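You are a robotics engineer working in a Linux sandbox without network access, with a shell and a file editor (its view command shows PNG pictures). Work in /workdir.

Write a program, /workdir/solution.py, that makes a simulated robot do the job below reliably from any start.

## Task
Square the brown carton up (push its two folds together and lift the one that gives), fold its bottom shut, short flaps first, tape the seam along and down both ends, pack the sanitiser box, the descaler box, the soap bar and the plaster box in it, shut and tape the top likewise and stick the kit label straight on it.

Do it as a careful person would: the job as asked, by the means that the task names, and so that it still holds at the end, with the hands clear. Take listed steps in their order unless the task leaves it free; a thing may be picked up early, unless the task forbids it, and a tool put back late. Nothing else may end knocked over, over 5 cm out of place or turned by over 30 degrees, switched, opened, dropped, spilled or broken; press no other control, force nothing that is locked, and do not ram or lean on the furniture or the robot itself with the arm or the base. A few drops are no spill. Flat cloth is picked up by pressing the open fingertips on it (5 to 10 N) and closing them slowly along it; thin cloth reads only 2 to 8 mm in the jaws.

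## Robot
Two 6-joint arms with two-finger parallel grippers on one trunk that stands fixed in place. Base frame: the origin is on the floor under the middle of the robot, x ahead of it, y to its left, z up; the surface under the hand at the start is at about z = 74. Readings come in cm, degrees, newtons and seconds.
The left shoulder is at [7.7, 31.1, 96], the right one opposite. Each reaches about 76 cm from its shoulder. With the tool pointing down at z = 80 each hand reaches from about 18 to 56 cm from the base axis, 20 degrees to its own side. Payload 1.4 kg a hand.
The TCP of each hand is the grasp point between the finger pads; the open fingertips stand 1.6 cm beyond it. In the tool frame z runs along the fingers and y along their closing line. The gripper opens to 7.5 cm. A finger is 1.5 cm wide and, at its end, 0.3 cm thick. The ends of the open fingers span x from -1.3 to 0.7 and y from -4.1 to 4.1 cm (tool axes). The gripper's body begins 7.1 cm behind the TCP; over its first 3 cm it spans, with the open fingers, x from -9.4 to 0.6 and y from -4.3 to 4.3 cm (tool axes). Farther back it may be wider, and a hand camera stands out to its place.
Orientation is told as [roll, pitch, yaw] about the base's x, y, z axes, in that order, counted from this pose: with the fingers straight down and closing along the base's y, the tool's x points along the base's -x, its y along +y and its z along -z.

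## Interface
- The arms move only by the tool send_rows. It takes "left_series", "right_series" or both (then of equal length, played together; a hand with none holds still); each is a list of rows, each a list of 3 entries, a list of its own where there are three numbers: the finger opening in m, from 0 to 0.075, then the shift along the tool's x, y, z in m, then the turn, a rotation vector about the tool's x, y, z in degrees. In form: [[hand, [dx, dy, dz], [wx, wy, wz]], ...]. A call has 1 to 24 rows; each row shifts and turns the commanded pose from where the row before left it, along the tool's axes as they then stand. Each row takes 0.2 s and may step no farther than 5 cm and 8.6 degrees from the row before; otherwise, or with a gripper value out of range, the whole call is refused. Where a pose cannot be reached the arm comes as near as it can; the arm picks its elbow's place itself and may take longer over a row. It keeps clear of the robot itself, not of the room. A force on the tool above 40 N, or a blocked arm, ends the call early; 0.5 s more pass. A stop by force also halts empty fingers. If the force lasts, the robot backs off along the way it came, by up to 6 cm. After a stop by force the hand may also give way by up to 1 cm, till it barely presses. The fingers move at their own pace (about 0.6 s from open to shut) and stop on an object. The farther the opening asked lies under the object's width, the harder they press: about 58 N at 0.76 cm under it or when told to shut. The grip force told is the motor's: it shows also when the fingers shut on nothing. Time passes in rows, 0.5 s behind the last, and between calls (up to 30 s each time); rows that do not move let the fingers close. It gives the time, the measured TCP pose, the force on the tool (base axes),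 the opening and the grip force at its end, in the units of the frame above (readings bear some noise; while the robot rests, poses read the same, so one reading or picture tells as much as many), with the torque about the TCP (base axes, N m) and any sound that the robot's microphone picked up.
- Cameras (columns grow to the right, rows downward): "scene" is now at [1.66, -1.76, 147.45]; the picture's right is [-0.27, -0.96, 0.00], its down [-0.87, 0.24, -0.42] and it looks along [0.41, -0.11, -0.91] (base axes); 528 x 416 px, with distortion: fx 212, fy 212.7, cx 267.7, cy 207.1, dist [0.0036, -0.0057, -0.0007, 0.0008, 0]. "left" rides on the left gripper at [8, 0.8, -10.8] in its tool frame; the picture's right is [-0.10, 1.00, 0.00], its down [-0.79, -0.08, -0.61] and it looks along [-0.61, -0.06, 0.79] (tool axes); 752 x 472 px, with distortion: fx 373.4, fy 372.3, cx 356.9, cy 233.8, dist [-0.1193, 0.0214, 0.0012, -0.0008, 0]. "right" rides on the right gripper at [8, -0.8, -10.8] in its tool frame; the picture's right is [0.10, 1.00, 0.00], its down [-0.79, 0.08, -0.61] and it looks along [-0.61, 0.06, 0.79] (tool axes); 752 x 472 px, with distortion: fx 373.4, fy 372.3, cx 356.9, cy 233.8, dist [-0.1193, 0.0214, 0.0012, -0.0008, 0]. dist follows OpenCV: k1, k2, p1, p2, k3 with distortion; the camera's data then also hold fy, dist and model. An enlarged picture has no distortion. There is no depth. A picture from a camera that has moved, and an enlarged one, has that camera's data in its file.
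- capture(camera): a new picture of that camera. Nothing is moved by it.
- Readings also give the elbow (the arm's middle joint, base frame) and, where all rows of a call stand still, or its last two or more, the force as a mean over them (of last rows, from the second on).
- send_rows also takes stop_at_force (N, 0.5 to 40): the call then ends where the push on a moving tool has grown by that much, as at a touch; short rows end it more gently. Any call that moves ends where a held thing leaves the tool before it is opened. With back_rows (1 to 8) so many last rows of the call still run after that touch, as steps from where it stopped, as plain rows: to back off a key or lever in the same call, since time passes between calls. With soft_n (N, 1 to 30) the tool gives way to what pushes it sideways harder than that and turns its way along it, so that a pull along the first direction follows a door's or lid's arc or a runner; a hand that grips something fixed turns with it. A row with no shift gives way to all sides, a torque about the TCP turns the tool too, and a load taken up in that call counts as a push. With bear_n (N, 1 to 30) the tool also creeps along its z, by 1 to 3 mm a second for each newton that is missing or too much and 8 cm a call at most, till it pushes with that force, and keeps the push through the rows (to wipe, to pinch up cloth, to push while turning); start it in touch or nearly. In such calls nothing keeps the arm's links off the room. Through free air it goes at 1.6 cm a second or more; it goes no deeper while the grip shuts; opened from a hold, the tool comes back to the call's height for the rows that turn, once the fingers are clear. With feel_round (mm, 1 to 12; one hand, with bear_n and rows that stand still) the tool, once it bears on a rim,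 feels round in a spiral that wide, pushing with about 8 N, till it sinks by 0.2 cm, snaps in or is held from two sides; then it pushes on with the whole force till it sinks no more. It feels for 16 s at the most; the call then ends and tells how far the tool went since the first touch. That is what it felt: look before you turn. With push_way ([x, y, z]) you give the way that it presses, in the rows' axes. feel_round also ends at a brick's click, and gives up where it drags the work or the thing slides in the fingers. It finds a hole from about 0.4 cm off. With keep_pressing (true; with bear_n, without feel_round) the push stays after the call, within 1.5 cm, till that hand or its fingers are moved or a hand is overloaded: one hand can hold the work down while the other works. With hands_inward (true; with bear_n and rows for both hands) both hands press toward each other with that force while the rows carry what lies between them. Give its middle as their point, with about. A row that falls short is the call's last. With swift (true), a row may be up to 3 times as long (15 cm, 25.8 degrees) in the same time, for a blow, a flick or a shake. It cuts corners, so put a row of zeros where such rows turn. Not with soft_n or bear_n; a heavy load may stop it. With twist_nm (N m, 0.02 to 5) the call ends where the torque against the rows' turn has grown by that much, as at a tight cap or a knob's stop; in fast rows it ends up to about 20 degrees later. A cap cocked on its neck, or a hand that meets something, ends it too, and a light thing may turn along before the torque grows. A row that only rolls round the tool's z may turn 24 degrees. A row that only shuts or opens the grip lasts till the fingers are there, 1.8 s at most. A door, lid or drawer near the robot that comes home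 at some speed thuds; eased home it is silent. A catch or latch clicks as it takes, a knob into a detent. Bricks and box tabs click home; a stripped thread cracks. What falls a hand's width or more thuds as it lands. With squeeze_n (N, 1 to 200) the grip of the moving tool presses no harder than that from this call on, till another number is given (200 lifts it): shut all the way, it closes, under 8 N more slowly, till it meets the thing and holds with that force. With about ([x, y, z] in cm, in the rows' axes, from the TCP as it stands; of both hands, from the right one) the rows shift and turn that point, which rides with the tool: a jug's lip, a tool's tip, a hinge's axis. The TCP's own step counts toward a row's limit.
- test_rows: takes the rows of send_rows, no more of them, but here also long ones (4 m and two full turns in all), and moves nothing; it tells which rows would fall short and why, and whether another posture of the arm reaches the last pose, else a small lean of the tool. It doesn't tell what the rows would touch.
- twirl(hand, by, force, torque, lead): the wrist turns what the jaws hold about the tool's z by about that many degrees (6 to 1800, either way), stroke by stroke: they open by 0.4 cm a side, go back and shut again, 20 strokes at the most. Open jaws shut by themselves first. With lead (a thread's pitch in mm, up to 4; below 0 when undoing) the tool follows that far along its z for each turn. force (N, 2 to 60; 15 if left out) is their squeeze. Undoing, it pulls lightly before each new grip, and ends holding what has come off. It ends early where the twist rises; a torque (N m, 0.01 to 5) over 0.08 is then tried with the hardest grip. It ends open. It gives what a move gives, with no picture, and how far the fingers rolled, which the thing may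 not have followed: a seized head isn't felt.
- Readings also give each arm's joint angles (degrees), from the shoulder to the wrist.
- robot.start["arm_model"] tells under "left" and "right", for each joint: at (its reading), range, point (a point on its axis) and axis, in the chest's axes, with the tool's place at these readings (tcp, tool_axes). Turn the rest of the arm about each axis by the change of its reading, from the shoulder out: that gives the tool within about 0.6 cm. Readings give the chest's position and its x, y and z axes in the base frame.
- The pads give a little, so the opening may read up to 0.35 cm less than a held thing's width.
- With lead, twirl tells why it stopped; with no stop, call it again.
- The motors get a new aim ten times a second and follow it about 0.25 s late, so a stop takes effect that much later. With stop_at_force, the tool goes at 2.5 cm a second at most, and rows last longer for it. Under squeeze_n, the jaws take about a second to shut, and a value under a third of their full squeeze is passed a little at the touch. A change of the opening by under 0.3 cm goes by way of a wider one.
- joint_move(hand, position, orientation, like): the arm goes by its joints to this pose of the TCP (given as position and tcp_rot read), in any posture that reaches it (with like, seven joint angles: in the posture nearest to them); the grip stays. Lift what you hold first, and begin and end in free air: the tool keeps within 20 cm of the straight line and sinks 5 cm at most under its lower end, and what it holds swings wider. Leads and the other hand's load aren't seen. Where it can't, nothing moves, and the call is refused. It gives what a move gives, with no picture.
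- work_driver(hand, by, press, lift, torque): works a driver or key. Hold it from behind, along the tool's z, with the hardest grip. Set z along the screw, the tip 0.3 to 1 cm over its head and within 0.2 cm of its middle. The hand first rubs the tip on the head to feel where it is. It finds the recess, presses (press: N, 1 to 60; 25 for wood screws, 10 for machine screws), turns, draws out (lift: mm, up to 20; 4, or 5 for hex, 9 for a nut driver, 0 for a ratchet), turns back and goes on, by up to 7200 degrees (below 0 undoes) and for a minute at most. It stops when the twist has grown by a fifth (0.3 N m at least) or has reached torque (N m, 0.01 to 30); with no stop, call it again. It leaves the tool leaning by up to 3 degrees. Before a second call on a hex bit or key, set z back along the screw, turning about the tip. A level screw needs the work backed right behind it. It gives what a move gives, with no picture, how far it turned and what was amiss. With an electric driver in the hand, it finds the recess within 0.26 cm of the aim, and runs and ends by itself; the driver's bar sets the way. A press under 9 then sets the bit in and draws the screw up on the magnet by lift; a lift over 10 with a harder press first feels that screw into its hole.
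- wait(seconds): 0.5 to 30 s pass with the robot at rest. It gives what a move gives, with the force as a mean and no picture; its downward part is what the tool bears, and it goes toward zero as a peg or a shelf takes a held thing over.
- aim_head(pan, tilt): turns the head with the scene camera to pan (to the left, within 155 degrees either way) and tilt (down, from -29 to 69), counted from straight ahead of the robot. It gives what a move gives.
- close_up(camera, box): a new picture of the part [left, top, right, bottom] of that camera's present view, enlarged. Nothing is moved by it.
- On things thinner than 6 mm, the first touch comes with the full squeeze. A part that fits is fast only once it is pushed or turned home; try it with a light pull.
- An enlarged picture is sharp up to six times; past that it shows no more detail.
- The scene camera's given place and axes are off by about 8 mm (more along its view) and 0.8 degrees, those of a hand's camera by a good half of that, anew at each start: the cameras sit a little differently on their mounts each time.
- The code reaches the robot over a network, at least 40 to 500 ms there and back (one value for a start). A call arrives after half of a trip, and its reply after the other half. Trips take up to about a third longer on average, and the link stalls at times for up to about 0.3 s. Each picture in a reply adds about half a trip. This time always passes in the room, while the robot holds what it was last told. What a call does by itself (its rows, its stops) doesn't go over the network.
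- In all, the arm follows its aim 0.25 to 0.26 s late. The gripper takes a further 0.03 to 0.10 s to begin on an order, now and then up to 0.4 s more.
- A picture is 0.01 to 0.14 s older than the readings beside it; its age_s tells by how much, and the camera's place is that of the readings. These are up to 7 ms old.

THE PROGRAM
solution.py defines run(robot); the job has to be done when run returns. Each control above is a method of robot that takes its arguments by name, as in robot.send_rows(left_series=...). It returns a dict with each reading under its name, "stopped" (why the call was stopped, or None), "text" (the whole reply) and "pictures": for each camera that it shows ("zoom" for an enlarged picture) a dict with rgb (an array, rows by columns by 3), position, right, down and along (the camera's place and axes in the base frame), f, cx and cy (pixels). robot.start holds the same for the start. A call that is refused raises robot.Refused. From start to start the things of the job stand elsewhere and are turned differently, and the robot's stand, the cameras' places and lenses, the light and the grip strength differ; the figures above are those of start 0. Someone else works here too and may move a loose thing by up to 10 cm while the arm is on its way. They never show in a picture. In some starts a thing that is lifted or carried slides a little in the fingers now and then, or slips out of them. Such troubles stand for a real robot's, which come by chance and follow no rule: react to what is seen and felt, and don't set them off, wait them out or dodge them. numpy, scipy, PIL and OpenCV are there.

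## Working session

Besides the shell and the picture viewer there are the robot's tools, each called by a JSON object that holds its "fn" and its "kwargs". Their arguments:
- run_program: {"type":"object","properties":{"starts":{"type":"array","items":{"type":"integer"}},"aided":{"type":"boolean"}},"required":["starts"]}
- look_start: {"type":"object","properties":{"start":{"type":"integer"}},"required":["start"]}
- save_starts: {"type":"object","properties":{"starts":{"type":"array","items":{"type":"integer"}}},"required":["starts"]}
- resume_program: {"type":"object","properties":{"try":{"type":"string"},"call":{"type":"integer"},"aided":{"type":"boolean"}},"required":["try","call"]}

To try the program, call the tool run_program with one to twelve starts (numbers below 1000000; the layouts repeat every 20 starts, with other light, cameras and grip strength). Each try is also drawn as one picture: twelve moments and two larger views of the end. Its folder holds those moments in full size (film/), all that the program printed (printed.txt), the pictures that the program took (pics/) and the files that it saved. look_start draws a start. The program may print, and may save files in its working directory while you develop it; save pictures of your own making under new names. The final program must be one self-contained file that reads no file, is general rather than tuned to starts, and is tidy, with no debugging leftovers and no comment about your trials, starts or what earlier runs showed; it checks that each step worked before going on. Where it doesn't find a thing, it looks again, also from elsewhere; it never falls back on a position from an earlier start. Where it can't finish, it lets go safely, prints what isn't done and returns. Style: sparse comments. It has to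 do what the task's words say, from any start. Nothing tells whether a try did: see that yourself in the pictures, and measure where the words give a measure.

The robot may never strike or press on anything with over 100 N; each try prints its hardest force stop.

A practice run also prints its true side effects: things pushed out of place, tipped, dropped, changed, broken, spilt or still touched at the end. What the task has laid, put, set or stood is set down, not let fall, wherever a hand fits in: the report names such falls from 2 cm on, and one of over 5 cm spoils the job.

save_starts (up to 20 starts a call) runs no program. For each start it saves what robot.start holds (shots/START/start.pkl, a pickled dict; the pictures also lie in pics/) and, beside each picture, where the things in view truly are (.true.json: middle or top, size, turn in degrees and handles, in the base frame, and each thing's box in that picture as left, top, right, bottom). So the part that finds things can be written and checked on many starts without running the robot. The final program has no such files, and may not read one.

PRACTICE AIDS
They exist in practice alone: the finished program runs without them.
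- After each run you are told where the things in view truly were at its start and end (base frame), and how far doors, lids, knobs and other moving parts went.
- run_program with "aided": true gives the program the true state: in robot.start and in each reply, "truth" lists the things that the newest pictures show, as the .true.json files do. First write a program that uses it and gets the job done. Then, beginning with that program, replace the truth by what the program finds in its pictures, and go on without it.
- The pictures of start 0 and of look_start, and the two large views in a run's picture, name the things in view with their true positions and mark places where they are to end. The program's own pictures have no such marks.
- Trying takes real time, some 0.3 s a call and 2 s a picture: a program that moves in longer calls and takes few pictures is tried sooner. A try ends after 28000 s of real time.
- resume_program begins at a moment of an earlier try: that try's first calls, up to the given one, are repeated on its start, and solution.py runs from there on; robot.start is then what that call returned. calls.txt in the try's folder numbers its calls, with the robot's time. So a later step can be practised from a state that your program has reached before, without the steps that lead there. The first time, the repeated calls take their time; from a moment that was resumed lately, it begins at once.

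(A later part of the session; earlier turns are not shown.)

View /workdir/view/m0.png

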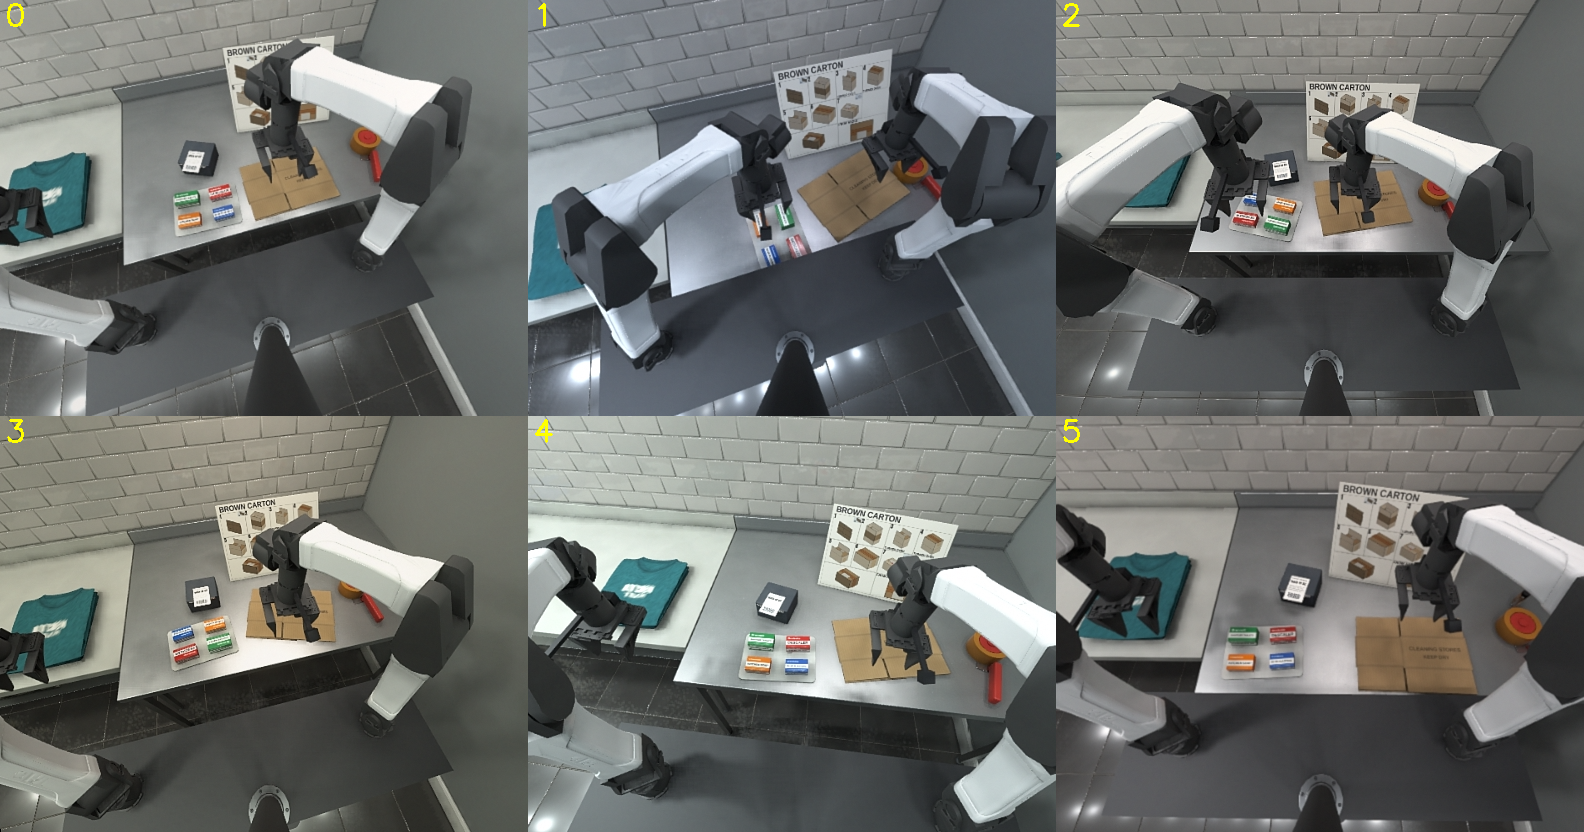

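View /workdir/view/m1.png

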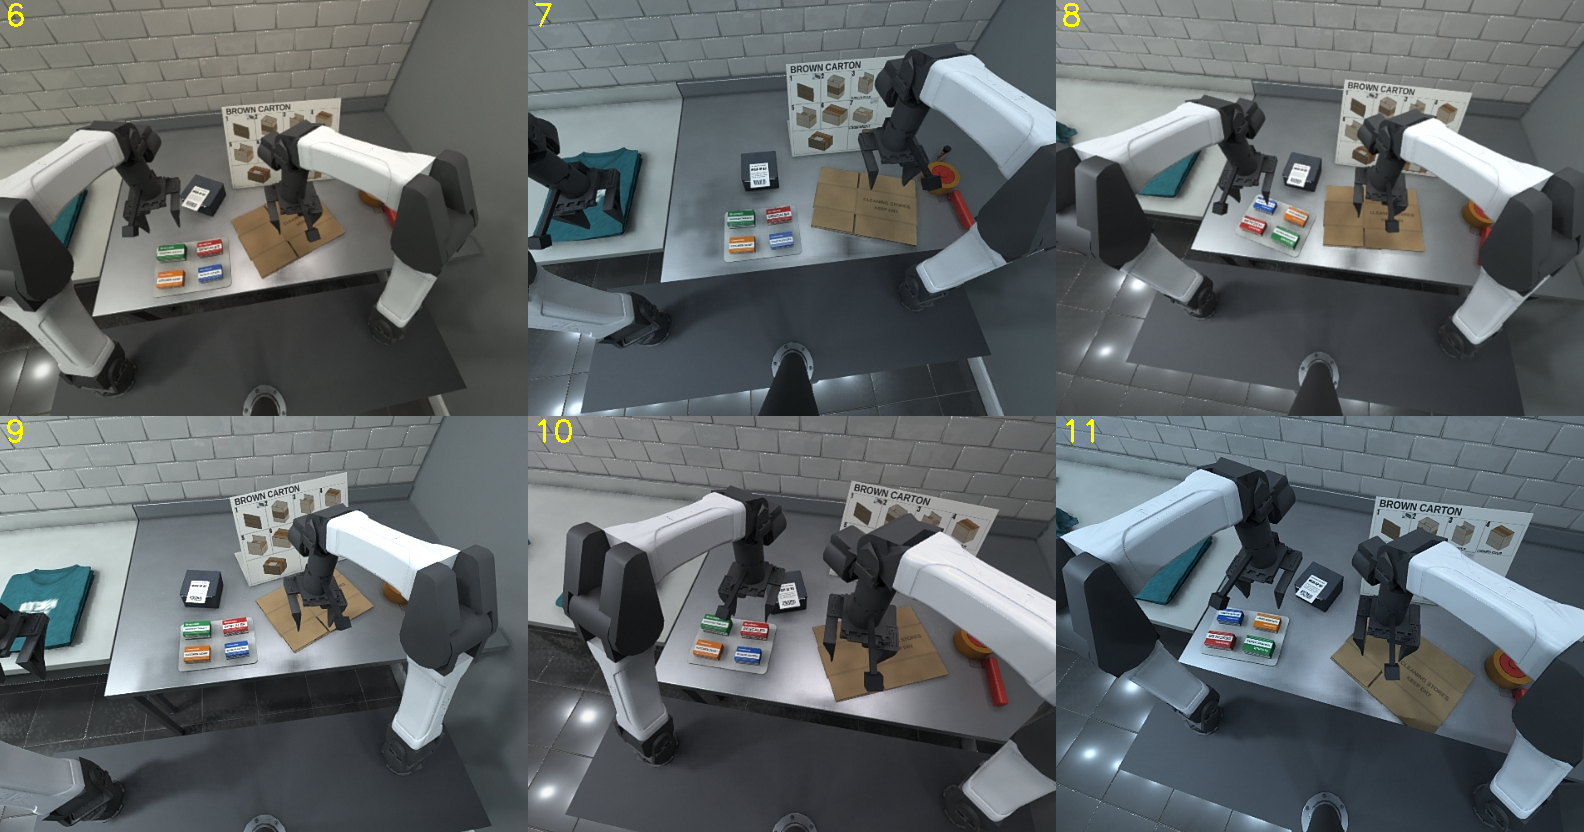

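View /workdir/view/m2.png

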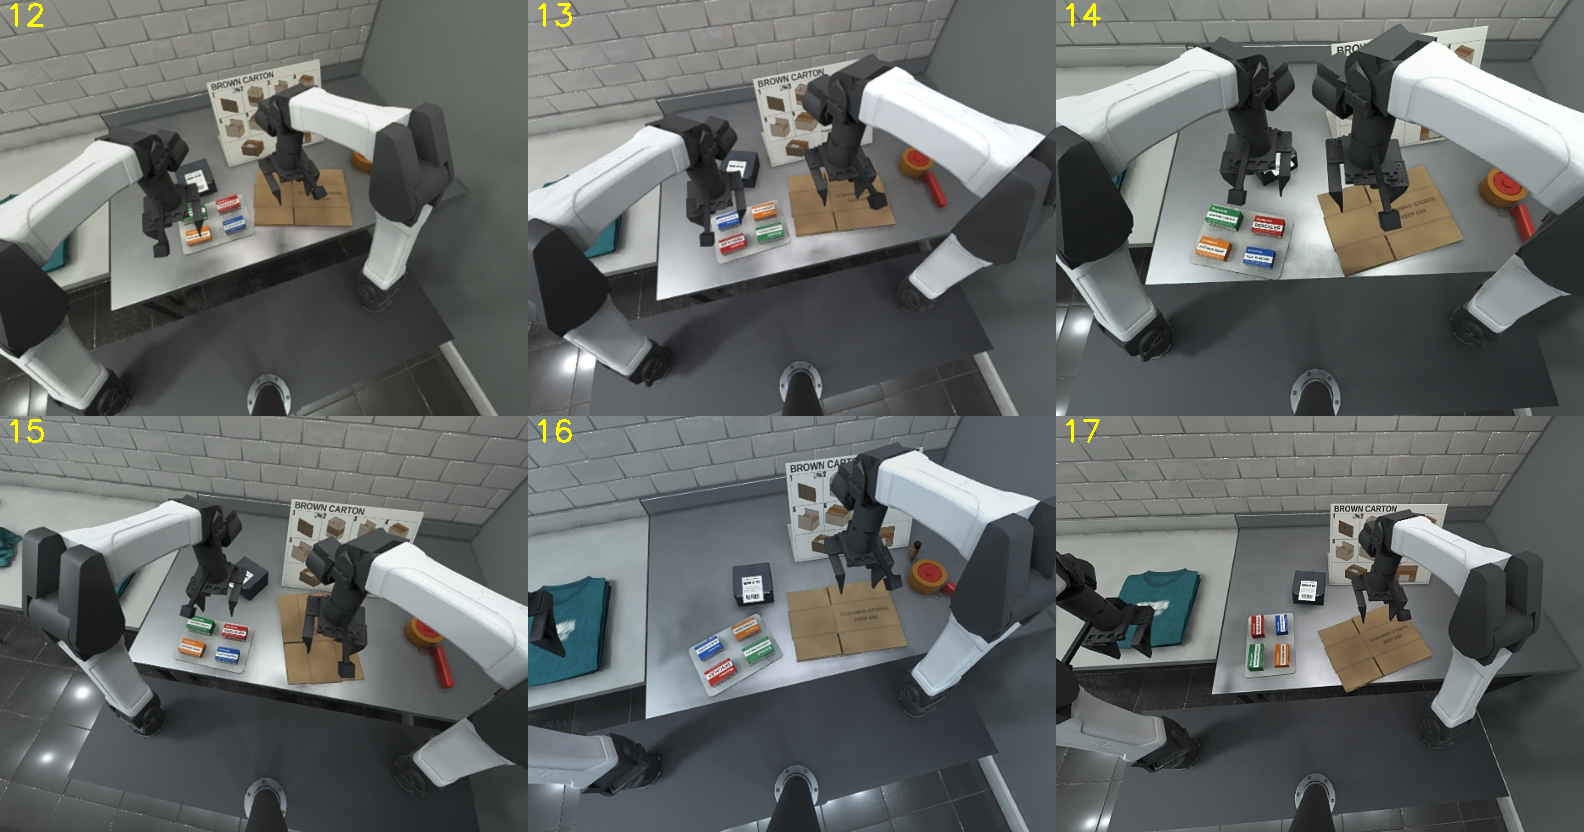

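```bash
cd /workdir; cat > solution.py <<'E'
import numpy as np, os, sys, json, pickle
from scipy.spatial.transform import Rotation as Rot
D0=np.diag([-1.,1,-1])
def pose(r,h):
    return np.array(r[h+'_position'],float), Rot.from_euler('xyz',r[h+'_tcp_rot'],degrees=True).as_matrix()@D0
def run(robot):
    print(os.getcwd(), os.listdir('.'), sys.path, os.path.exists('/workdir/tools'))
    print([a for a in dir(robot) if not a.startswith('_')])
    r=robot.start
    print(r.keys())
    print(json.dumps(r.get('truth'))[:3000])
    r=robot.joint_move(hand='right',position=[25,-55,105],orientation=[0,0,-45])
    print(r['text'])
    r=robot.joint_move(hand='left',position=[25,55,105],orientation=[0,0,45])
    print(r['text'])
    r=robot.aim_head(pan=-20,tilt=50)
    print(r['text'], r['pictures'].keys())
    r=robot.capture(camera='scene')
    print(r['text'])
    print(json.dumps(r.get('truth')))
    p=r['pictures']['scene']
    def proj(P):
        d=np.array(P)-p['position']
        z=d@p['along']
        return p['cx']+p['f']*(d@p['right'])/z, p['cy']+p['f']*(d@p['down'])/z
    for P,w in (([65,-25,85],60),([42,-50,76],45),([57,12,78],40),([42,-20,75],60)):
        u,v=proj(P)
        q=robot.close_up(camera='scene',box=[int(u-w),int(v-w*.8),int(u+w),int(v+w*.8)])
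        print(q['text'], {k:v for k,v in q['pictures']['zoom'].items() if k!='rgb'}, q['pictures']['zoom']['rgb'].shape)
    r=robot.send_rows(right_series=[[0.075,[0,0,0.01],[0,0,0]]])
    print(r['text'], r['pictures'].keys(), r.keys())
    r=robot.test_rows(right_series=[[0.075,[0,0,0.6],[0,0,0]]])
    print(r['text'])
E
```

```text
(no output)
```

{"fn": "run_program", "kwargs": {"starts": [0], "aided": true}}

```text
start 0: the program crashed; ended at 0 s after 1 calls; force stops 0; side effects: none; picture: runs/003_start0/film.png
truly, at the start (base frame, cm): brown carton middle [42.5, -13.9, 74.2], turned -89.0 degrees; sanitiser box middle [44.4, 17.3, 76.6], turned -95.0 degrees; brown carton inside top [38.1, -14.0, 81.3], turned -89.0 degrees; descaler box middle [43.9, 5.3, 76.3], turned -90.0 degrees; soap bar middle [36.0, 17.7, 76.1], turned -95.0 degrees; plaster box middle [35.5, 5.7, 76.2], turned -90.0 degrees; kit label middle [56.8, 11.8, 81.5], turned -113.0 degrees; brown carton left bottom flap middle [34.2, -11.1, 74.8], turned to 0.0 degrees (shut 90.0, open 0.0); brown carton front bottom flap middle [33.9, -14.1, 74.2], turned to 0.0 degrees (shut 90.0, open 0.0); brown carton left wall middle [42.5, -10.9, 74.8], turned to 2.0 degrees (shut 90.0, open 0.0); brown carton back bottom flap middle [34.2, -28.1, 75.1], turned to 0.0 degrees (shut 90.0, open 0.0); brown carton back wall middle [42.8, -27.9, 75.1], turned to 178.0 degrees (shut 90.0, open 0.0); brown carton left top flap middle [50.7, -10.8, 74.8], turned to 0.0 degrees (shut 90.0, open 0.0); brown carton front top flap middle [51.2, -13.8, 74.2], turned to 0.0 degrees (shut 90.0, open 0.0); brown carton back top flap middle [51.4, -27.8, 75.1], turned to 0.0 degrees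 (shut 90.0, open 0.0); stores board middle [40.0, 11.5, 74.4], turned -93.0 degrees
truly, at the end (base frame, cm): sanitiser box middle [44.4, 17.3, 76.6], turned -95.0 degrees; brown carton inside top [38.1, -14.0, 81.3], turned -89.0 degrees; descaler box middle [43.9, 5.3, 76.3], turned -90.0 degrees; soap bar middle [36.0, 17.7, 76.1], turned -95.0 degrees; plaster box middle [35.5, 5.7, 76.2], turned -90.0 degrees; kit label middle [56.8, 11.8, 81.5], turned -113.0 degrees; brown carton left bottom flap middle [34.2, -11.1, 74.8], turned to 0.0 degrees (shut 90.0, open 0.0); brown carton front bottom flap middle [33.9, -14.1, 74.2], turned to 0.0 degrees (shut 90.0, open 0.0); brown carton left wall middle [42.5, -10.9, 74.8], turned to 2.0 degrees (shut 90.0, open 0.0); brown carton back bottom flap middle [34.2, -28.1, 75.1], turned to 0.0 degrees (shut 90.0, open 0.0); brown carton back wall middle [42.8, -27.9, 75.1], turned to 178.0 degrees (shut 90.0, open 0.0); brown carton left top flap middle [50.7, -10.8, 74.8], turned to 0.0 degrees (shut 90.0, open 0.0); brown carton front top flap middle [51.2, -13.8, 74.2], turned to 0.0 degrees (shut 90.0, open 0.0); brown carton back top flap middle [51.4, -27.8, 75.1], turned to 0.0 degrees (shut 90.0, open 0.0); stores board middle [40.0, 11.5, 74.4], turned -93.0 degrees; folded teal t-shirt middle [63.3, 67.8, 76.9], turned -89.0 degrees
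truly, parts that move: brown carton left bottom flap turns from 90 (shut) to 0 (open) degrees: 0 at the start, 0 to 0 on the way, 0 at the end; brown carton front bottom flap turns from 90 (shut) to 0 (open) degrees: 0 at the start, 0 to 0 on the way, 0 at the end; brown carton left wall turns from 90 (shut) to 0 (open) degrees: 2 at the start, 2 to 2 on the way, 2 at the end; brown carton back bottom flap turns from 90 (shut) to 0 (open) degrees: 0 at the start, 0 to 0 on the way, 0 at the end; brown carton back wall turns from 90 (shut) to 0 (open) degrees: 178 at the start, 178 to 178 on the way, 178 at the end; brown carton left top flap turns from 90 (shut) to 0 (open) degrees: 0 at the start, 0 to 0 on the way, 0 at the end; brown carton front top flap turns from 90 (shut) to 0 (open) degrees: 0 at the start, 0 to 0 on the way, 0 at the end; brown carton back top flap turns from 90 (shut) to 0 (open) degrees: 0 at the start, 0 to 0 on the way, 0 at the end
, 9.0, 0.0], "yaw": -113.0, "tilt": 0, "foot_top_z": [81.4, 81.6]}, {"name": "brown carton left bottom flap", "centre": [34.2, -11.1, 74.8], "handles": [[31.5, -13.4, 74.9]], "moves": "turns", "axis": [0.02, -1.0, 0.03], "pivot": [37.8, -11.0, 74.8], "now": 0.0, "shut_open": [90.0, 0.0]}, {"name": "brown carton front bottom flap", "centre": [33.9, -14.1, 74.2], "handles": [[31.1, -10.9, 74.2]], "moves": "turns", "axis": [-0.02, 1.0, 0.0], "pivot": [37.5, -14.0, 74.2], "now": 0.0, "shut_open": [90.0, 0.0]}, {"name": "brown carton left wall", "centre": [42.5, -10.9, 74.8], "moves": "turns", "axis": [-1.0, -0.02, 0.0], "pivot": [42.6, -17.9, 74.9], "now": 2.0, "shut_open": [90.0, 0.0]}, {"name": "brown carton back bottom flap", "centre": [34.2, -28.1, 75.1], "handles": [[31.5, -31.4, 75.1]], "moves": "turns", "axis":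 [0.02, -1.0, 0.0], "pivot": [37.7, -28.0, 75.1], "now": 0.0, "shut_open": [90.0, 0.0]}, {"name": "brown carton back wall", "centre": [42.8, -27.9, 75.1], "moves": "turns", "axis": [-1.0, -0.02, 0.0], "pivot": [43.0, -37.9, 74.9], "now": 178.0, "shut_open": [90.0, 0.0]}, {"name": "brown carton left top flap", "centre": [50.7, -10.8, 74.8], "handles": [[53.4, -10.7, 74.8]], "moves": "turns", "axis": [-0.02, 1.0, -0.03], "pivot": [47.1, -10.8, 74.8], "now": 0.0, "shut_open": [90.0, 0.0]}, {"name": "brown carton front top flap", "centre": [51.2, -13.8, 74.2], "handles": [[53.9, -13.7, 74.2]], "moves": "turns", "axis": [0.02, -1.0, 0.0], "pivot": [47.6, -13.8, 74.2], "now": 0.0, "shut_open": [90.0, 0.0]}, {"name": "brown carton back top flap", "centre": [51.4, -27.8, 75.1], "handles": [[54.1, -27.7, 75.1]], "moves": "turns", "axis": [-0.02, 1.0, 0.0], "pivot": [47.9, -27.8, 75.1], "now": 0.0, "shut_open": [90.0, 0.0]}, {"name": "stores board", "centre": [40.0, 11.5, 74.4], "size": [24.0, 17.0, 0.8], "yaw": -93.0, "tilt": 0, "foot_top_z": [74.0, 74.8]}]
Traceback (most recent call last):
  File "solution.py", line 12, in run
    r=robot.joint_move(hand='right',position=[25,-55,105],orientation=[0,0,-45])
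Refused: it found no way there; nothing moved
```

```bash
cd /workdir; head -c 900 runs/003_start0/printed.txt; ls runs/003_start0; cat runs/003_start0/calls.txt
```

```text
['Refused', 'start']
dict_keys(['stopped', 'text', 'clock', 'left_position', 'left_tcp_rot', 'left_force', 'left_torque', 'left_opening', 'left_gripper_force', 'left_joint angles', 'left_elbow', 'right_position', 'right_tcp_rot', 'right_force', 'right_torque', 'right_opening', 'right_gripper_force', 'right_joint angles', 'right_elbow', 'chest position', 'chest axes', 'head pan, tilt', 'truth', 'pictures', 'arm_model'])
[{"name":film
film.png
pics
printed.txt
solution.pycat: runs/003_start0/calls.txt: No such file or directory
```

```bash
cd /workdir; mkdir -p dev; cat > dev/kin.py <<'E'
import numpy as np
from scipy.spatial.transform import Rotation as Rot
D0=np.diag([-1.,1,-1])
def rotv(v):
    return Rot.from_rotvec(np.asarray(v,float),degrees=True).as_matrix()
def axrot(a,deg):
    t=np.radians(deg); K=np.array([[0,-a[2],a[1]],[a[2],0,-a[0]],[-a[1],a[0],0]])
    return np.eye(3)+np.sin(t)*K+(1-np.cos(t))*K@K
class Arm:
    def __init__(s,start,h):
        m=start['arm_model'][h]; idx=[0,1,3,4,5,6]
        C=np.array(start['chest axes']).T; o=np.array(start['chest position'])
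        s.at=np.array(m['at'])[idx]; s.rng=np.array(m['range'])[idx]
        s.pt=np.array(m['point'])[idx]@C.T+o; ax=np.array(m['axis'])[idx]@C.T
        s.ax=ax/np.linalg.norm(ax,axis=1)[:,None]
        s.tcp=C@m['tcp']+o; U,_,V=np.linalg.svd(C@np.array(m['tool_axes']).T); s.R=U@V
    def fk(s,q):
        R=np.eye(3); t=np.zeros(3); P=[];A=[]
        for i in range(6):
            P.append(R@s.pt[i]+t); A.append(R@s.ax[i])
            Ri=axrot(s.ax[i],q[i]-s.at[i])
            t=t+R@(s.pt[i]-Ri@s.pt[i]); R=R@Ri
        return R@s.tcp+t,R@s.R,np.array(P),np.array(A)
    def ik(s,p,R,q0,it=40):
        q=np.array(q0,float)
        for _ in range(it):
            pp,RR,P,A=s.fk(q)
            e=np.r_[p-pp,20*Rot.from_matrix(R@RR.T).as_rotvec()]
            if np.abs(e).max()<0.01: break
            J=np.vstack([np.cross(A,pp-P).T,20*A.T])
            d=np.degrees(np.linalg.solve(J.T@J+0.5*np.eye(6),J.T@e))
            d*=min(1,20/np.abs(d).max())
            q=np.clip(q+d,s.rng[:,0],s.rng[:,1])
        return q,np.linalg.norm(e)
E
cat > solution.py <<'E'
import numpy as np, os, sys, json, pickle
sys.path.insert(0,'/workdir/dev')
from kin import *
def pose(r,h):
    return np.array(r[h+'_position'],float), Rot.from_euler('xyz',r[h+'_tcp_rot'],degrees=True).as_matrix()@D0
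def ori(rpy): return Rot.from_euler('xyz',rpy,degrees=True).as_matrix()@D0
def rows(p0,R0,p1,R1,g=0.075):
    w=Rot.from_matrix(R0.T@R1).as_rotvec(degrees=True)
    n=int(max(np.linalg.norm(p1-p0)/3,np.linalg.norm(w)/7))+1
    out=[];R=R0
    for i in range(n):
        out.append([g,(R.T@(p1-p0)/n/100).tolist(),(w/n).tolist()]); R=R@rotv(w/n)
    return out
def run(robot):
    r=robot.start
    r=robot.send_rows(right_series=rows(*pose(r,'right'),np.array([15,-60,97.]),ori([0,0,-60])))
    print(r['text'], r['pictures'].keys(), r.keys())
    r=robot.aim_head(pan=-20,tilt=50)
    print(r['text'], r['pictures'].keys())
    r=robot.capture(camera='scene')
    print(r['text'])
    print([t['name'] for t in r.get('truth')])
    print([t for t in r.get('truth') if 'carton' not in t['name']])
    p=r['pictures']['scene']
    def proj(P):
        d=np.array(P)-p['position']
        z=d@p['along']
        return p['cx']+p['f']*(d@p['right'])/z, p['cy']+p['f']*(d@p['down'])/z
    for P,w in (([65,-25,85],70),([42,-50,76],45),([57,12,78],40),([42,-20,75],60)):
        u,v=proj(P)
        q=robot.close_up(camera='scene',box=[int(u-w),int(v-w*.8),int(u+w),int(v+w*.8)])
        print(q['text'], {k:v for k,v in q['pictures']['zoom'].items() if k!='rgb'}, q['pictures']['zoom']['rgb'].shape)
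    r=robot.test_rows(right_series=[[0.075,[0,0,0.6],[0,0,0]]])
    print(r['text'])
E
```

```text
(no output)
```

{"fn": "run_program", "kwargs": {"starts": [0], "aided": true}}

```text
start 0: the program ran to its end; ended at 8 s after 8 calls; force stops 0; side effects: none; picture: runs/004_start0/film.png
truly, at the start (base frame, cm): brown carton middle [42.5, -13.9, 74.2], turned -89.0 degrees; sanitiser box middle [44.4, 17.3, 76.6], turned -95.0 degrees; brown carton inside top [38.1, -14.0, 81.3], turned -89.0 degrees; descaler box middle [43.9, 5.3, 76.3], turned -90.0 degrees; soap bar middle [36.0, 17.7, 76.1], turned -95.0 degrees; plaster box middle [35.5, 5.7, 76.2], turned -90.0 degrees; kit label middle [56.8, 11.8, 81.5], turned -113.0 degrees; brown carton left bottom flap middle [34.2, -11.1, 74.8], turned to 0.0 degrees (shut 90.0, open 0.0); brown carton front bottom flap middle [33.9, -14.1, 74.2], turned to 0.0 degrees (shut 90.0, open 0.0); brown carton left wall middle [42.5, -10.9, 74.8], turned to 2.0 degrees (shut 90.0, open 0.0); brown carton back bottom flap middle [34.2, -28.1, 75.1], turned to 0.0 degrees (shut 90.0, open 0.0); brown carton back wall middle [42.8, -27.9, 75.1], turned to 178.0 degrees (shut 90.0, open 0.0); brown carton left top flap middle [50.7, -10.8, 74.8], turned to 0.0 degrees (shut 90.0, open 0.0); brown carton front top flap middle [51.2, -13.8, 74.2], turned to 0.0 degrees (shut 90.0, open 0.0); brown carton back top flap middle [51.4, -27.8, 75.1], turned to 0.0 degrees (shut 90.0, open 0.0); stores board middle [40.0, 11.5, 74.4], turned -93.0 degrees
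truly, at the end (base frame, cm): brown carton middle [42.5, -13.9, 74.2], turned -89.0 degrees; sanitiser box middle [44.4, 17.3, 76.6], turned -95.0 degrees; brown carton inside top [38.1, -14.0, 81.3], turned -89.0 degrees; descaler box middle [43.9, 5.3, 76.3], turned -90.0 degrees; soap bar middle [36.0, 17.7, 76.1], turned -95.0 degrees; plaster box middle [35.5, 5.7, 76.2], turned -90.0 degrees; kit label middle [56.8, 11.8, 81.5], turned -113.0 degrees; folded teal t-shirt middle [63.3, 67.8, 76.9], turned -89.0 degrees; red tape gun middle [46.8, -57.0, 76.9], turned -20.0 degrees; folded teal t-shirt middle [64.0, 68.1, 74.9], turned -91.0 degrees; brown carton right bottom flap middle [34.6, -31.1, 74.4], turned to -0.0 degrees (shut 90.0, open 0.0); brown carton back bottom flap middle [34.2, -28.1, 75.1], turned to 0.0 degrees (shut 90.0, open 0.0)
truly, parts that move: brown carton left bottom flap turns from 90 (shut) to 0 (open) degrees: 0 at the start, 0 to 0 on the way, 0 at the end; brown carton front bottom flap turns from 90 (shut) to 0 (open) degrees: 0 at the start, 0 to 0 on the way, 0 at the end; brown carton left wall turns from 90 (shut) to 0 (open) degrees: 2 at the start, 2 to 2 on the way, 2 at the end; brown carton back bottom flap turns from 90 (shut) to 0 (open) degrees: 0 at the start, 0 to 0 on the way, 0 at the end; brown carton back wall turns from 90 (shut) to 0 (open) degrees: 178 at the start, 178 to 178 on the way, 178 at the end; brown carton left top flap turns from 90 (shut) to 0 (open) degrees: 0 at the start, 0 to 0 on the way, 0 at the end; brown carton front top flap turns from 90 (shut) to 0 (open) degrees: 0 at the start, 0 to 0 on the way, 0 at the end; brown carton back top flap turns from 90 (shut) to 0 (open) degrees: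 0 at the start, 0 to 0 on the way, 0 at the end
r box', 'brown carton inside', 'descaler box', 'soap bar', 'plaster box', 'kit label', 'folded teal t-shirt', 'red tape gun', 'folded teal t-shirt', 'brown carton back bottom flap']
[{'name': 'sanitiser box', 'centre': [44.4, 17.3, 76.6], 'size': [8.2, 4.6, 3.6], 'yaw': -95.0, 'tilt': 0, 'foot_top_z': [74.8, 78.4]}, {'name': 'descaler box', 'centre': [43.9, 5.3, 76.3], 'size': [7.8, 4.4, 3.0], 'yaw': -90.0, 'tilt': 0, 'foot_top_z': [74.8, 77.8]}, {'name': 'soap bar', 'centre': [36.0, 17.7, 76.1], 'size': [7.5, 4.6, 2.6], 'yaw': -95.0, 'tilt': 0, 'foot_top_z': [74.8, 77.4]}, {'name': 'plaster box', 'centre': [35.5, 5.7, 76.2], 'size': [7.0, 4.2, 2.8], 'yaw': -90.0, 'tilt': 0, 'foot_top_z': [74.8, 77.6]}, {'name': 'kit label', 'centre': [56.8, 11.8, 81.5], 'size': [6.0, 9.0, 0.0], 'yaw': -113.0, 'tilt': 0, 'foot_top_z': [81.4, 81.6]}, {'name': 'folded teal t-shirt', 'centre': [63.3, 67.8, 76.9], 'size': [28.6, 37.2, 2.0], 'yaw': -89.0, 'tilt': 0, 'foot_top_z': [75.6, 78.1]}, {'name': 'red tape gun', 'centre': [46.8, -57.0, 76.9], 'size': [30.7, 12.5, 5.8], 'yaw': -20.0, 'tilt': 0, 'foot_top_z': [74.0, 79.8], 'handles': [[37.5, -55.5, 76.9]]}, {'name': 'folded teal t-shirt', 'centre': [64.0, 68.1, 74.9], 'size': [28.6, 37.2, 2.0], 'yaw': -91.0, 'tilt': 0, 'foot_top_z': [73.6, 76.2]}]
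3.75 times; it has an f, cx and cy of its own {'position': array([  3.27,  -2.87, 149.41]), 'right': array([-0.3422, -0.9396,  0.    ]), 'down': array([-0.7198,  0.2622, -0.6428]), 'along': array([ 0.604 , -0.22  , -0.7661]), 'f': 795.2, 'cx': 270.5, 'cy': 287.8, 'age_s': 0.034} (419, 528, 3)
5.83 times; it has an f, cx and cy of its own {'position': array([  3.27,  -2.87, 149.41]), 'right': array([-0.3422, -0.9396,  0.    ]), 'down': array([-0.7198,  0.2622, -0.6428]), 'along': array([ 0.604 , -0.22  , -0.7661]), 'f': 1236.0, 'cx': -157.1, 'cy': 116.6, 'age_s': 0.054} (419, 528, 3)
6.55 times; it has an f, cx and cy of its own {'position': array([  3.27,  -2.87, 149.41]), 'right': array([-0.3422, -0.9396,  0.    ]), 'down': array([-0.7198,  0.2622, -0.6428]), 'along': array([ 0.604 , -0.22  , -0.7661]), 'f': 1388.2, 'cx': 806.0, 'cy': 26.8, 'age_s': 0.05} (419, 528, 3)
4.37 times; it has an f, cx and cy of its own {'position': array([  3.27,  -2.87, 149.41]), 'right': array([-0.3422, -0.9396,  0.    ]), 'down': array([-0.7198,  0.2622, -0.6428]), 'along': array([ 0.604 , -0.22  , -0.7661]), 'f': 926.7, 'cx': 236.6, 'cy': 39.6, 'age_s': 0.024} (419, 528, 3)
every row is in reach
```

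```bash
cd /workdir; head -c 2500 runs/004_start0/printed.txt; ls runs/004_start0/pics; cat runs/004_start0/calls.txt; cd runs/004_start0/pics; python3 -c "
import cv2,glob,numpy as np
f=sorted(glob.glob('*zoom*.png')); print(f)
I=[cv2.resize(cv2.imread(x),None,fx=1.6,fy=1.6,interpolation=cv2.INTER_CUBIC) for x in f]
cv2.imwrite('/workdir/view/a.png',np.vstack([np.hstack(I[:2]),np.hstack(I[2:4])]))"
```

```text
clock: 4.3
left_position: [33.63, 50.71, 95.46]
left_tcp_rot: [0.8, -0.1, 0.6]
left_force: [-0.4, -0.2, 0.0]
left_torque: [0.03, 0.04, 0.01]
left_opening: 7.48
left_gripper_force: 0.0
left_joint angles: [-32.7, 24.0, 0.0, 81.2, 74.3, 90.7, -32.0]
left_elbow: [16.56, 36.96, 120.24]
right_position: [14.8, -59.8, 97.05]
right_tcp_rot: [-0.4, -0.4, -60.2]
right_force: [-0.7, 2.1, -0.9]
right_torque: [-0.02, 0.0, -0.01]
right_opening: 7.46
right_gripper_force: 0.2
right_joint angles: [-71.7, 17.6, 0.0, 86.4, 75.6, 90.4, -11.6]
right_elbow: [8.88, -39.73, 121.23]
right joints allow a turn about the tool's z of: [130.0, -110.0]
chest position: [-0.0, -0.01, 95.99]
chest axes: [[1.0, 0.0, 0.0], [0.0, 1.0, 0.0], [0.0, 0.0, 1.0]]
head pan, tilt: [-15.6, 65.0] dict_keys([]) dict_keys(['stopped', 'text', 'clock', 'left_position', 'left_tcp_rot', 'left_force', 'left_torque', 'left_opening', 'left_gripper_force', 'left_joint angles', 'left_elbow', 'right_position', 'right_tcp_rot', 'right_force', 'right_torque', 'right_opening', 'right_gripper_force', 'right_joint angles', 'right_elbow', "right joints allow a turn about the tool's z of", 'chest position', 'chest axes', 'head pan, tilt', 'truth', 'pictures'])
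clock: 5.8
left_position: [33.63, 50.71, 95.46]
left_tcp_rot: [0.8, -0.1, 0.7]
left_force: [0.6, 0.4, 0.4]
left_torque: [-0.03, 0.03, -0.01]
left_opening: 7.48
left_gripper_force: 0.0
left_joint angles: [-32.7, 24.0, 0.0, 81.2, 74.3, 90.7, -32.0]
left_elbow: [16.56, 36.96, 120.24]
right_position: [14.8, -59.8, 97.14]
right_tcp_rot: [-0.4, -0.4, -60.2]
right_force: [-1.0, 1.9, -0.8]
right_torque: [-0.03, 0.04, -0.05]
right_opening: 7.46
right_gripper_force: 0.0
right_joint angles: [-71.7, 17.6, 0.0, 86.1, 75.8, 90.4, -11.6]
right_elbow: [8.88, -39.73, 121.23]
chest position: [-0.0, -0.01, 95.99]
chest axes: [[1.0, 0.0, 0.0], [0.0, 1.0, 0.0], [0.0, 0.0, 1.0]]
head pan, tilt: [-20.0, 50.0] dict_keys([])
taken
['brown carton', 'sanitiser box', 'brown carton inside', 'descaler box', 'soap bar', 'plaster box', 'kit label', 'folded teal t-shirt', 'red tape gun', 'folded teal t-shirt', 'brown carton back bottom flap']
[{'name': 'sanitiser box', 'centre': [44.4, 17.3, 76.6], 'size': [8.2, 4.6, 3.6], 'yaw': -95.0, 'tilt': 0, 'foot_top_z': [74.8, 78.4]}, {'name': 'descaler box', 'centre': [43.9, 5.3, 76.3], 'size': [7.8, 4.4, 3.0], 'yaw': -90.0, 'tilt': 0, 'foot_top_z': [74.8, 77.8]}, {'name': 'soap bar', 'centre': [36.0, 17.7, 76.1], 'size': [7.5, 4.6, 2.6], 'yaw': -95.0, 'ti000_left.json
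000_left.png
000_right.json
000_right.png
000_scene.json
000_scene.png
004_scene.json
004_scene.png
005_zoom.json
005_zoom.png
006_zoom.json
006_zoom.png
007_zoom.json
007_zoom.png
008_zoom.json
008_zoom.png
1 4.3 s send_rows
2 5.8 s aim_head
3 6.0 s capture
4 6.5 s close_up
5 6.9 s close_up
6 7.3 s close_up
7 7.8 s close_up
8 8.2 s test_rows
['005_zoom.png', '006_zoom.png', '007_zoom.png', '008_zoom.png']
```

View /workdir/view/a.png

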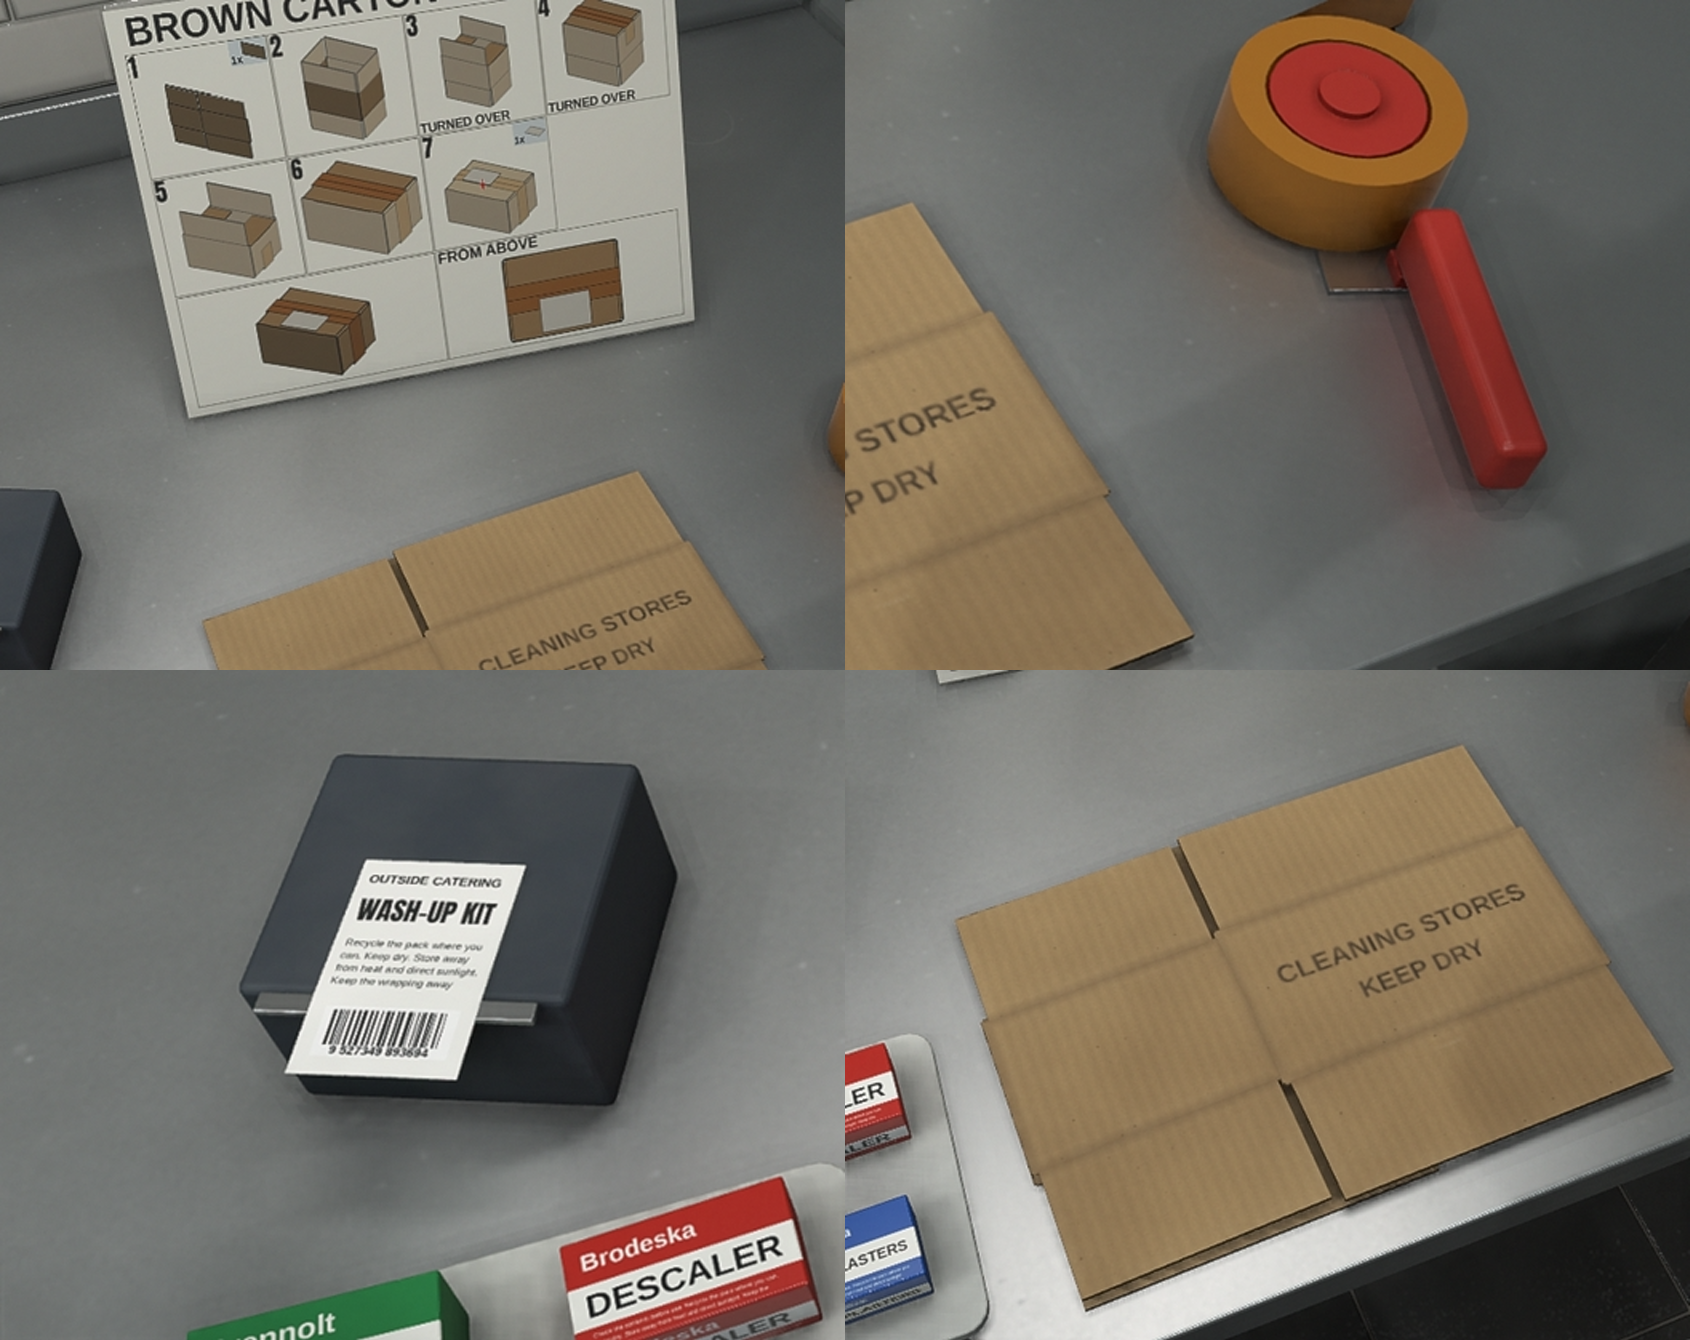

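```bash
cd /workdir; cat > dev/lib.py <<'E'
import numpy as np, json, cv2
from kin import *
def ori(*rpy): return Rot.from_euler('xyz',rpy,degrees=True).as_matrix()@D0
def rpy(R): return Rot.from_matrix(R@D0).as_euler('xyz',degrees=True)
def V(*a): return np.array(a,float)
np.set_printoptions(precision=2,suppress=True,linewidth=170)
class Bot:
    def __init__(s,robot):
        s.robot=robot; s.r=robot.start; s.g={h:min(.075,s.r[h+'_opening']/100) for h in('left','right')}
        s.cmd={h:s.pose(h) for h in s.g}
    def pose(s,h): return np.array(s.r[h+'_position'],float), ori(*s.r[h+'_tcp_rot'])
    def rows(s,p0,R0,p1,R1,g,n):
        w=Rot.from_matrix(R0.T@R1).as_rotvec(degrees=True); out=[];R=R0
        for i in range(n):
            out.append([g,(R.T@(p1-p0)/n/100).tolist(),(w/n).tolist()]); R=R@rotv(w/n)
        return out
    def go(s,h,p,R=None,g=None,step=3,**kw):
        p0,R0=s.cmd[h]; R=R0 if R is None else R; p=np.array(p,float)
        if g is not None: s.g[h]=g
        n=int(max(np.linalg.norm(p-p0)/step,Rot.from_matrix(R0.T@R).magnitude()*57.3/7))+1
        rw=s.rows(p0,R0,p,R,s.g[h],n)
        for i in range(0,n,24):
            s.r=s.robot.send_rows(**{h+'_series':rw[i:i+24]},**kw)
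            if s.r['stopped']: break
        s.cmd[h]=(p,R) if not s.r['stopped'] else s.pose(h)
        s.show(h)
    def show(s,h):
        r=s.r; print(h,r['clock'],'cmd',s.cmd[h][0],rpy(s.cmd[h][1]),'is',r[h+'_position'],r[h+'_tcp_rot'],'F',r[h+'_force'],'o',r[h+'_opening'],r['stopped'] or '')
    def zoom(s,cam,P,w):
        p=s.robot.capture(camera=cam)['pictures'][cam]
        d=np.array(P)-p['position']; z=d@p['along']
        u,v=p['cx']+p['f']*(d@p['right'])/z, p['cy']+p['f']*(d@p['down'])/z
        H,W=p['rgb'].shape[:2]; hh=w*H/W
        u=min(max(u,w),W-w); v=min(max(v,hh),H-hh)
        return s.robot.close_up(camera=cam,box=[int(u-w),int(v-hh),int(u+w),int(v+hh)])
E
cat > tools/sheet.py <<'E'
import cv2,glob,numpy as np,sys,os
# sheet.py out cols width files...
out,cols,w=sys.argv[1],int(sys.argv[2]),int(sys.argv[3]); I=[]
for f in sys.argv[4:]:
    im=cv2.imread(f); k=w/im.shape[1]; im=cv2.resize(im,None,fx=k,fy=k,interpolation=cv2.INTER_AREA if k<1 else cv2.INTER_CUBIC)
    cv2.putText(im,os.path.basename(f)[:-4],(4,16),0,.55,(0,255,255),1,cv2.LINE_AA); I.append(im)
h=max(i.shape[0] for i in I); S=np.zeros((h*((len(I)+cols-1)//cols),w*cols,3),np.uint8)
for n,i in enumerate(I): S[n//cols*h:n//cols*h+i.shape[0],n%cols*w:n%cols*w+i.shape[1]]=i[:,:w]
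cv2.imwrite('/workdir/view/'+out+'.png',S)
E
cat > solution.py <<'E'
import sys
sys.path.insert(0,'/workdir/dev')
from lib import *
def run(robot):
    b=Bot(robot); h='right'
    b.go(h,[40,-56,95],ori(0,15,-20)); robot.capture(camera=h)
    b.go(h,[42,-56,90],ori(0,15,-20)); robot.capture(camera=h)
    b.go(h,[48,-58,92],ori(0,10,-20)); robot.capture(camera=h)
    b.go(h,[48,-45,88],ori(0,0,-100)); robot.capture(camera=h)
    b.go(h,[44,-42,84],ori(0,-25,-80)); robot.capture(camera=h)
    b.go(h,[44,-42,95],ori(0,-25,-80))
    b.go(h,[42,-25,95],ori(0,-35,0)); robot.capture(camera=h)
    b.go(h,[15,-60,97],ori(0,0,-60))
    robot.aim_head(pan=-40,tilt=45)
    b.zoom('scene',[48,-57,76],45)
    b.zoom('scene',[72,-22,92],44)
    b.zoom('scene',[68,-25,80],44)
E
```

```text
(no output)
```

{"fn": "run_program", "kwargs": {"starts": [0]}}

```text
start 0: the program ran to its end; ended at 26 s after 21 calls; force stops 0; side effects: none; picture: runs/005_start0/film.png
truly, at the start (base frame, cm): brown carton middle [42.5, -13.9, 74.2], turned -89.0 degrees; sanitiser box middle [44.4, 17.3, 76.6], turned -95.0 degrees; brown carton inside top [38.1, -14.0, 81.3], turned -89.0 degrees; descaler box middle [43.9, 5.3, 76.3], turned -90.0 degrees; soap bar middle [36.0, 17.7, 76.1], turned -95.0 degrees; plaster box middle [35.5, 5.7, 76.2], turned -90.0 degrees; kit label middle [56.8, 11.8, 81.5], turned -113.0 degrees; brown carton left bottom flap middle [34.2, -11.1, 74.8], turned to 0.0 degrees (shut 90.0, open 0.0); brown carton front bottom flap middle [33.9, -14.1, 74.2], turned to 0.0 degrees (shut 90.0, open 0.0); brown carton left wall middle [42.5, -10.9, 74.8], turned to 2.0 degrees (shut 90.0, open 0.0); brown carton back bottom flap middle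 [34.2, -28.1, 75.1], turned to 0.0 degrees (shut 90.0, open 0.0); brown carton back wall middle [42.8, -27.9, 75.1], turned to 178.0 degrees (shut 90.0, open 0.0); brown carton left top flap middle [50.7, -10.8, 74.8], turned to 0.0 degrees (shut 90.0, open 0.0); brown carton front top flap middle [51.2, -13.8, 74.2], turned to 0.0 degrees (shut 90.0, open 0.0); brown carton back top flap middle [51.4, -27.8, 75.1], turned to 0.0 degrees (shut 90.0, open 0.0); stores board middle [40.0, 11.5, 74.4], turned -93.0 degrees
truly, at the end (base frame, cm): brown carton middle [42.5, -13.9, 74.2], turned -89.0 degrees; sanitiser box middle [44.4, 17.3, 76.6], turned -95.0 degrees; brown carton inside top [38.1, -14.0, 81.3], turned -89.0 degrees; descaler box middle [43.9, 5.3, 76.3], turned -90.0 degrees; soap bar middle [36.0, 17.7, 76.1], turned -95.0 degrees; plaster box middle [35.5, 5.7, 76.2], turned -90.0 degrees; kit label middle [56.8, 11.8, 81.5], turned -113.0 degrees; brown carton right bottom flap middle [34.6, -31.1, 74.4], turned to -0.0 degrees (shut 90.0, open 0.0); brown carton back bottom flap middle [34.2, -28.1, 75.1], turned to 0.0 degrees (shut 90.0, open 0.0); folded teal t-shirt middle [63.3, 67.8, 76.9], turned -89.0 degrees; folded teal t-shirt middle [64.0, 68.1, 74.9], turned -91.0 degrees; brown carton back wall middle [42.8, -27.9, 75.1], turned to 178.0 degrees (shut 90.0, open 0.0); red tape gun middle [46.8, -57.0, 76.9], turned -20.0 degrees; brown carton front bottom flap middle [33.9, -14.1, 74.2], turned to 0.0 degrees (shut 90.0, open 0.0)
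truly, parts that move: brown carton left bottom flap turns from 90 (shut) to 0 (open) degrees: 0 at the start, 0 to 0 on the way, 0 at the end; brown carton front bottom flap turns from 90 (shut) to 0 (open) degrees: 0 at the start, 0 to 0 on the way, 0 at the end; brown carton left wall turns from 90 (shut) to 0 (open) degrees: 2 at the start, 2 to 2 on the way, 2 at the end; brown carton back bottom flap turns from 90 (shut) to 0 (open) degrees: 0 at the start, 0 to 0 on the way, 0 at the end; brown carton back wall turns from 90 (shut) to 0 (open) degrees: 178 at the start, 178 to 178 on the way, 178 at the end; brown carton left top flap turns from 90 (shut) to 0 (open) degrees: 0 at the start, 0 to 0 on the way, 0 at the end; brown carton front top flap turns from 90 (shut) to 0 (open) degrees: 0 at the start, 0 to 0 on the way, 0 at the end; brown carton back top flap turns from 90 (shut) to 0 (open) degrees: 0 at the start, 0 to 0 on the way, 0 at the end
right 2.8 cmd [ 40. -56.  95.] [ -0.  15. -20.] is [36.49, -40.7, 96.77] [0.9, 8.4, -13.4] F [-3.0, 0.8, -0.9] o 7.46 
right 4.4 cmd [ 42. -56.  90.] [ -0.  15. -20.] is [38.56, -40.94, 92.53] [1.0, 9.2, -12.5] F [-1.2, -0.2, 0.3] o 7.46 
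right 6.3 cmd [ 48. -58.  92.] [  0.  10. -20.] is [43.36, -42.0, 94.26] [0.5, 4.1, -12.5] F [-4.3, 1.8, -1.7] o 7.46 
right 9.9 cmd [ 48. -45.  88.] [   0.    0. -100.] is [41.69, -28.7, 89.18] [3.0, 0.5, -90.7] F [2.2, -0.5, 1.2] o 7.46 
right 12.2 cmd [ 44. -42.  84.] [  0. -25. -80.] is [37.71, -26.07, 84.85] [3.1, -24.7, -74.9] F [2.1, 0.4, -0.3] o 7.46 
right 14.3 cmd [ 44. -42.  95.] [  0. -25. -80.] is [37.69, -26.15, 95.49] [5.2, -26.0, -75.3] F [2.0, -0.5, -1.2] o 7.46 
right 17.5 cmd [ 42. -25.  95.] [  0. -35.   0.] is [33.2, -9.86, 95.75] [-1.5, -39.1, 6.2] F [0.5, 1.6, 0.8] o 7.46 
right 21.7 cmd [ 15. -60.  97.] [  0.   0. -60.] is [11.08, -47.34, 95.85] [4.0, -3.5, -53.3] F [0.5, 1.5, -1.4] o 7.46
```

```bash
cd /workdir; ls runs/005_start0/pics/*.png | xargs -n1 basename | tr '\n' ' '; python3 tools/sheet.py a 2 800 runs/005_start0/pics/*zoom.png runs/005_start0/pics/004_right.png
```

```text
000_left.png 000_right.png 000_scene.png 002_right.png 004_right.png 007_right.png 009_right.png 012_right.png 016_right.png 020_scene.png 021_zoom.png 022_scene.png 023_zoom.png 024_scene.png 025_zoom.png 
```

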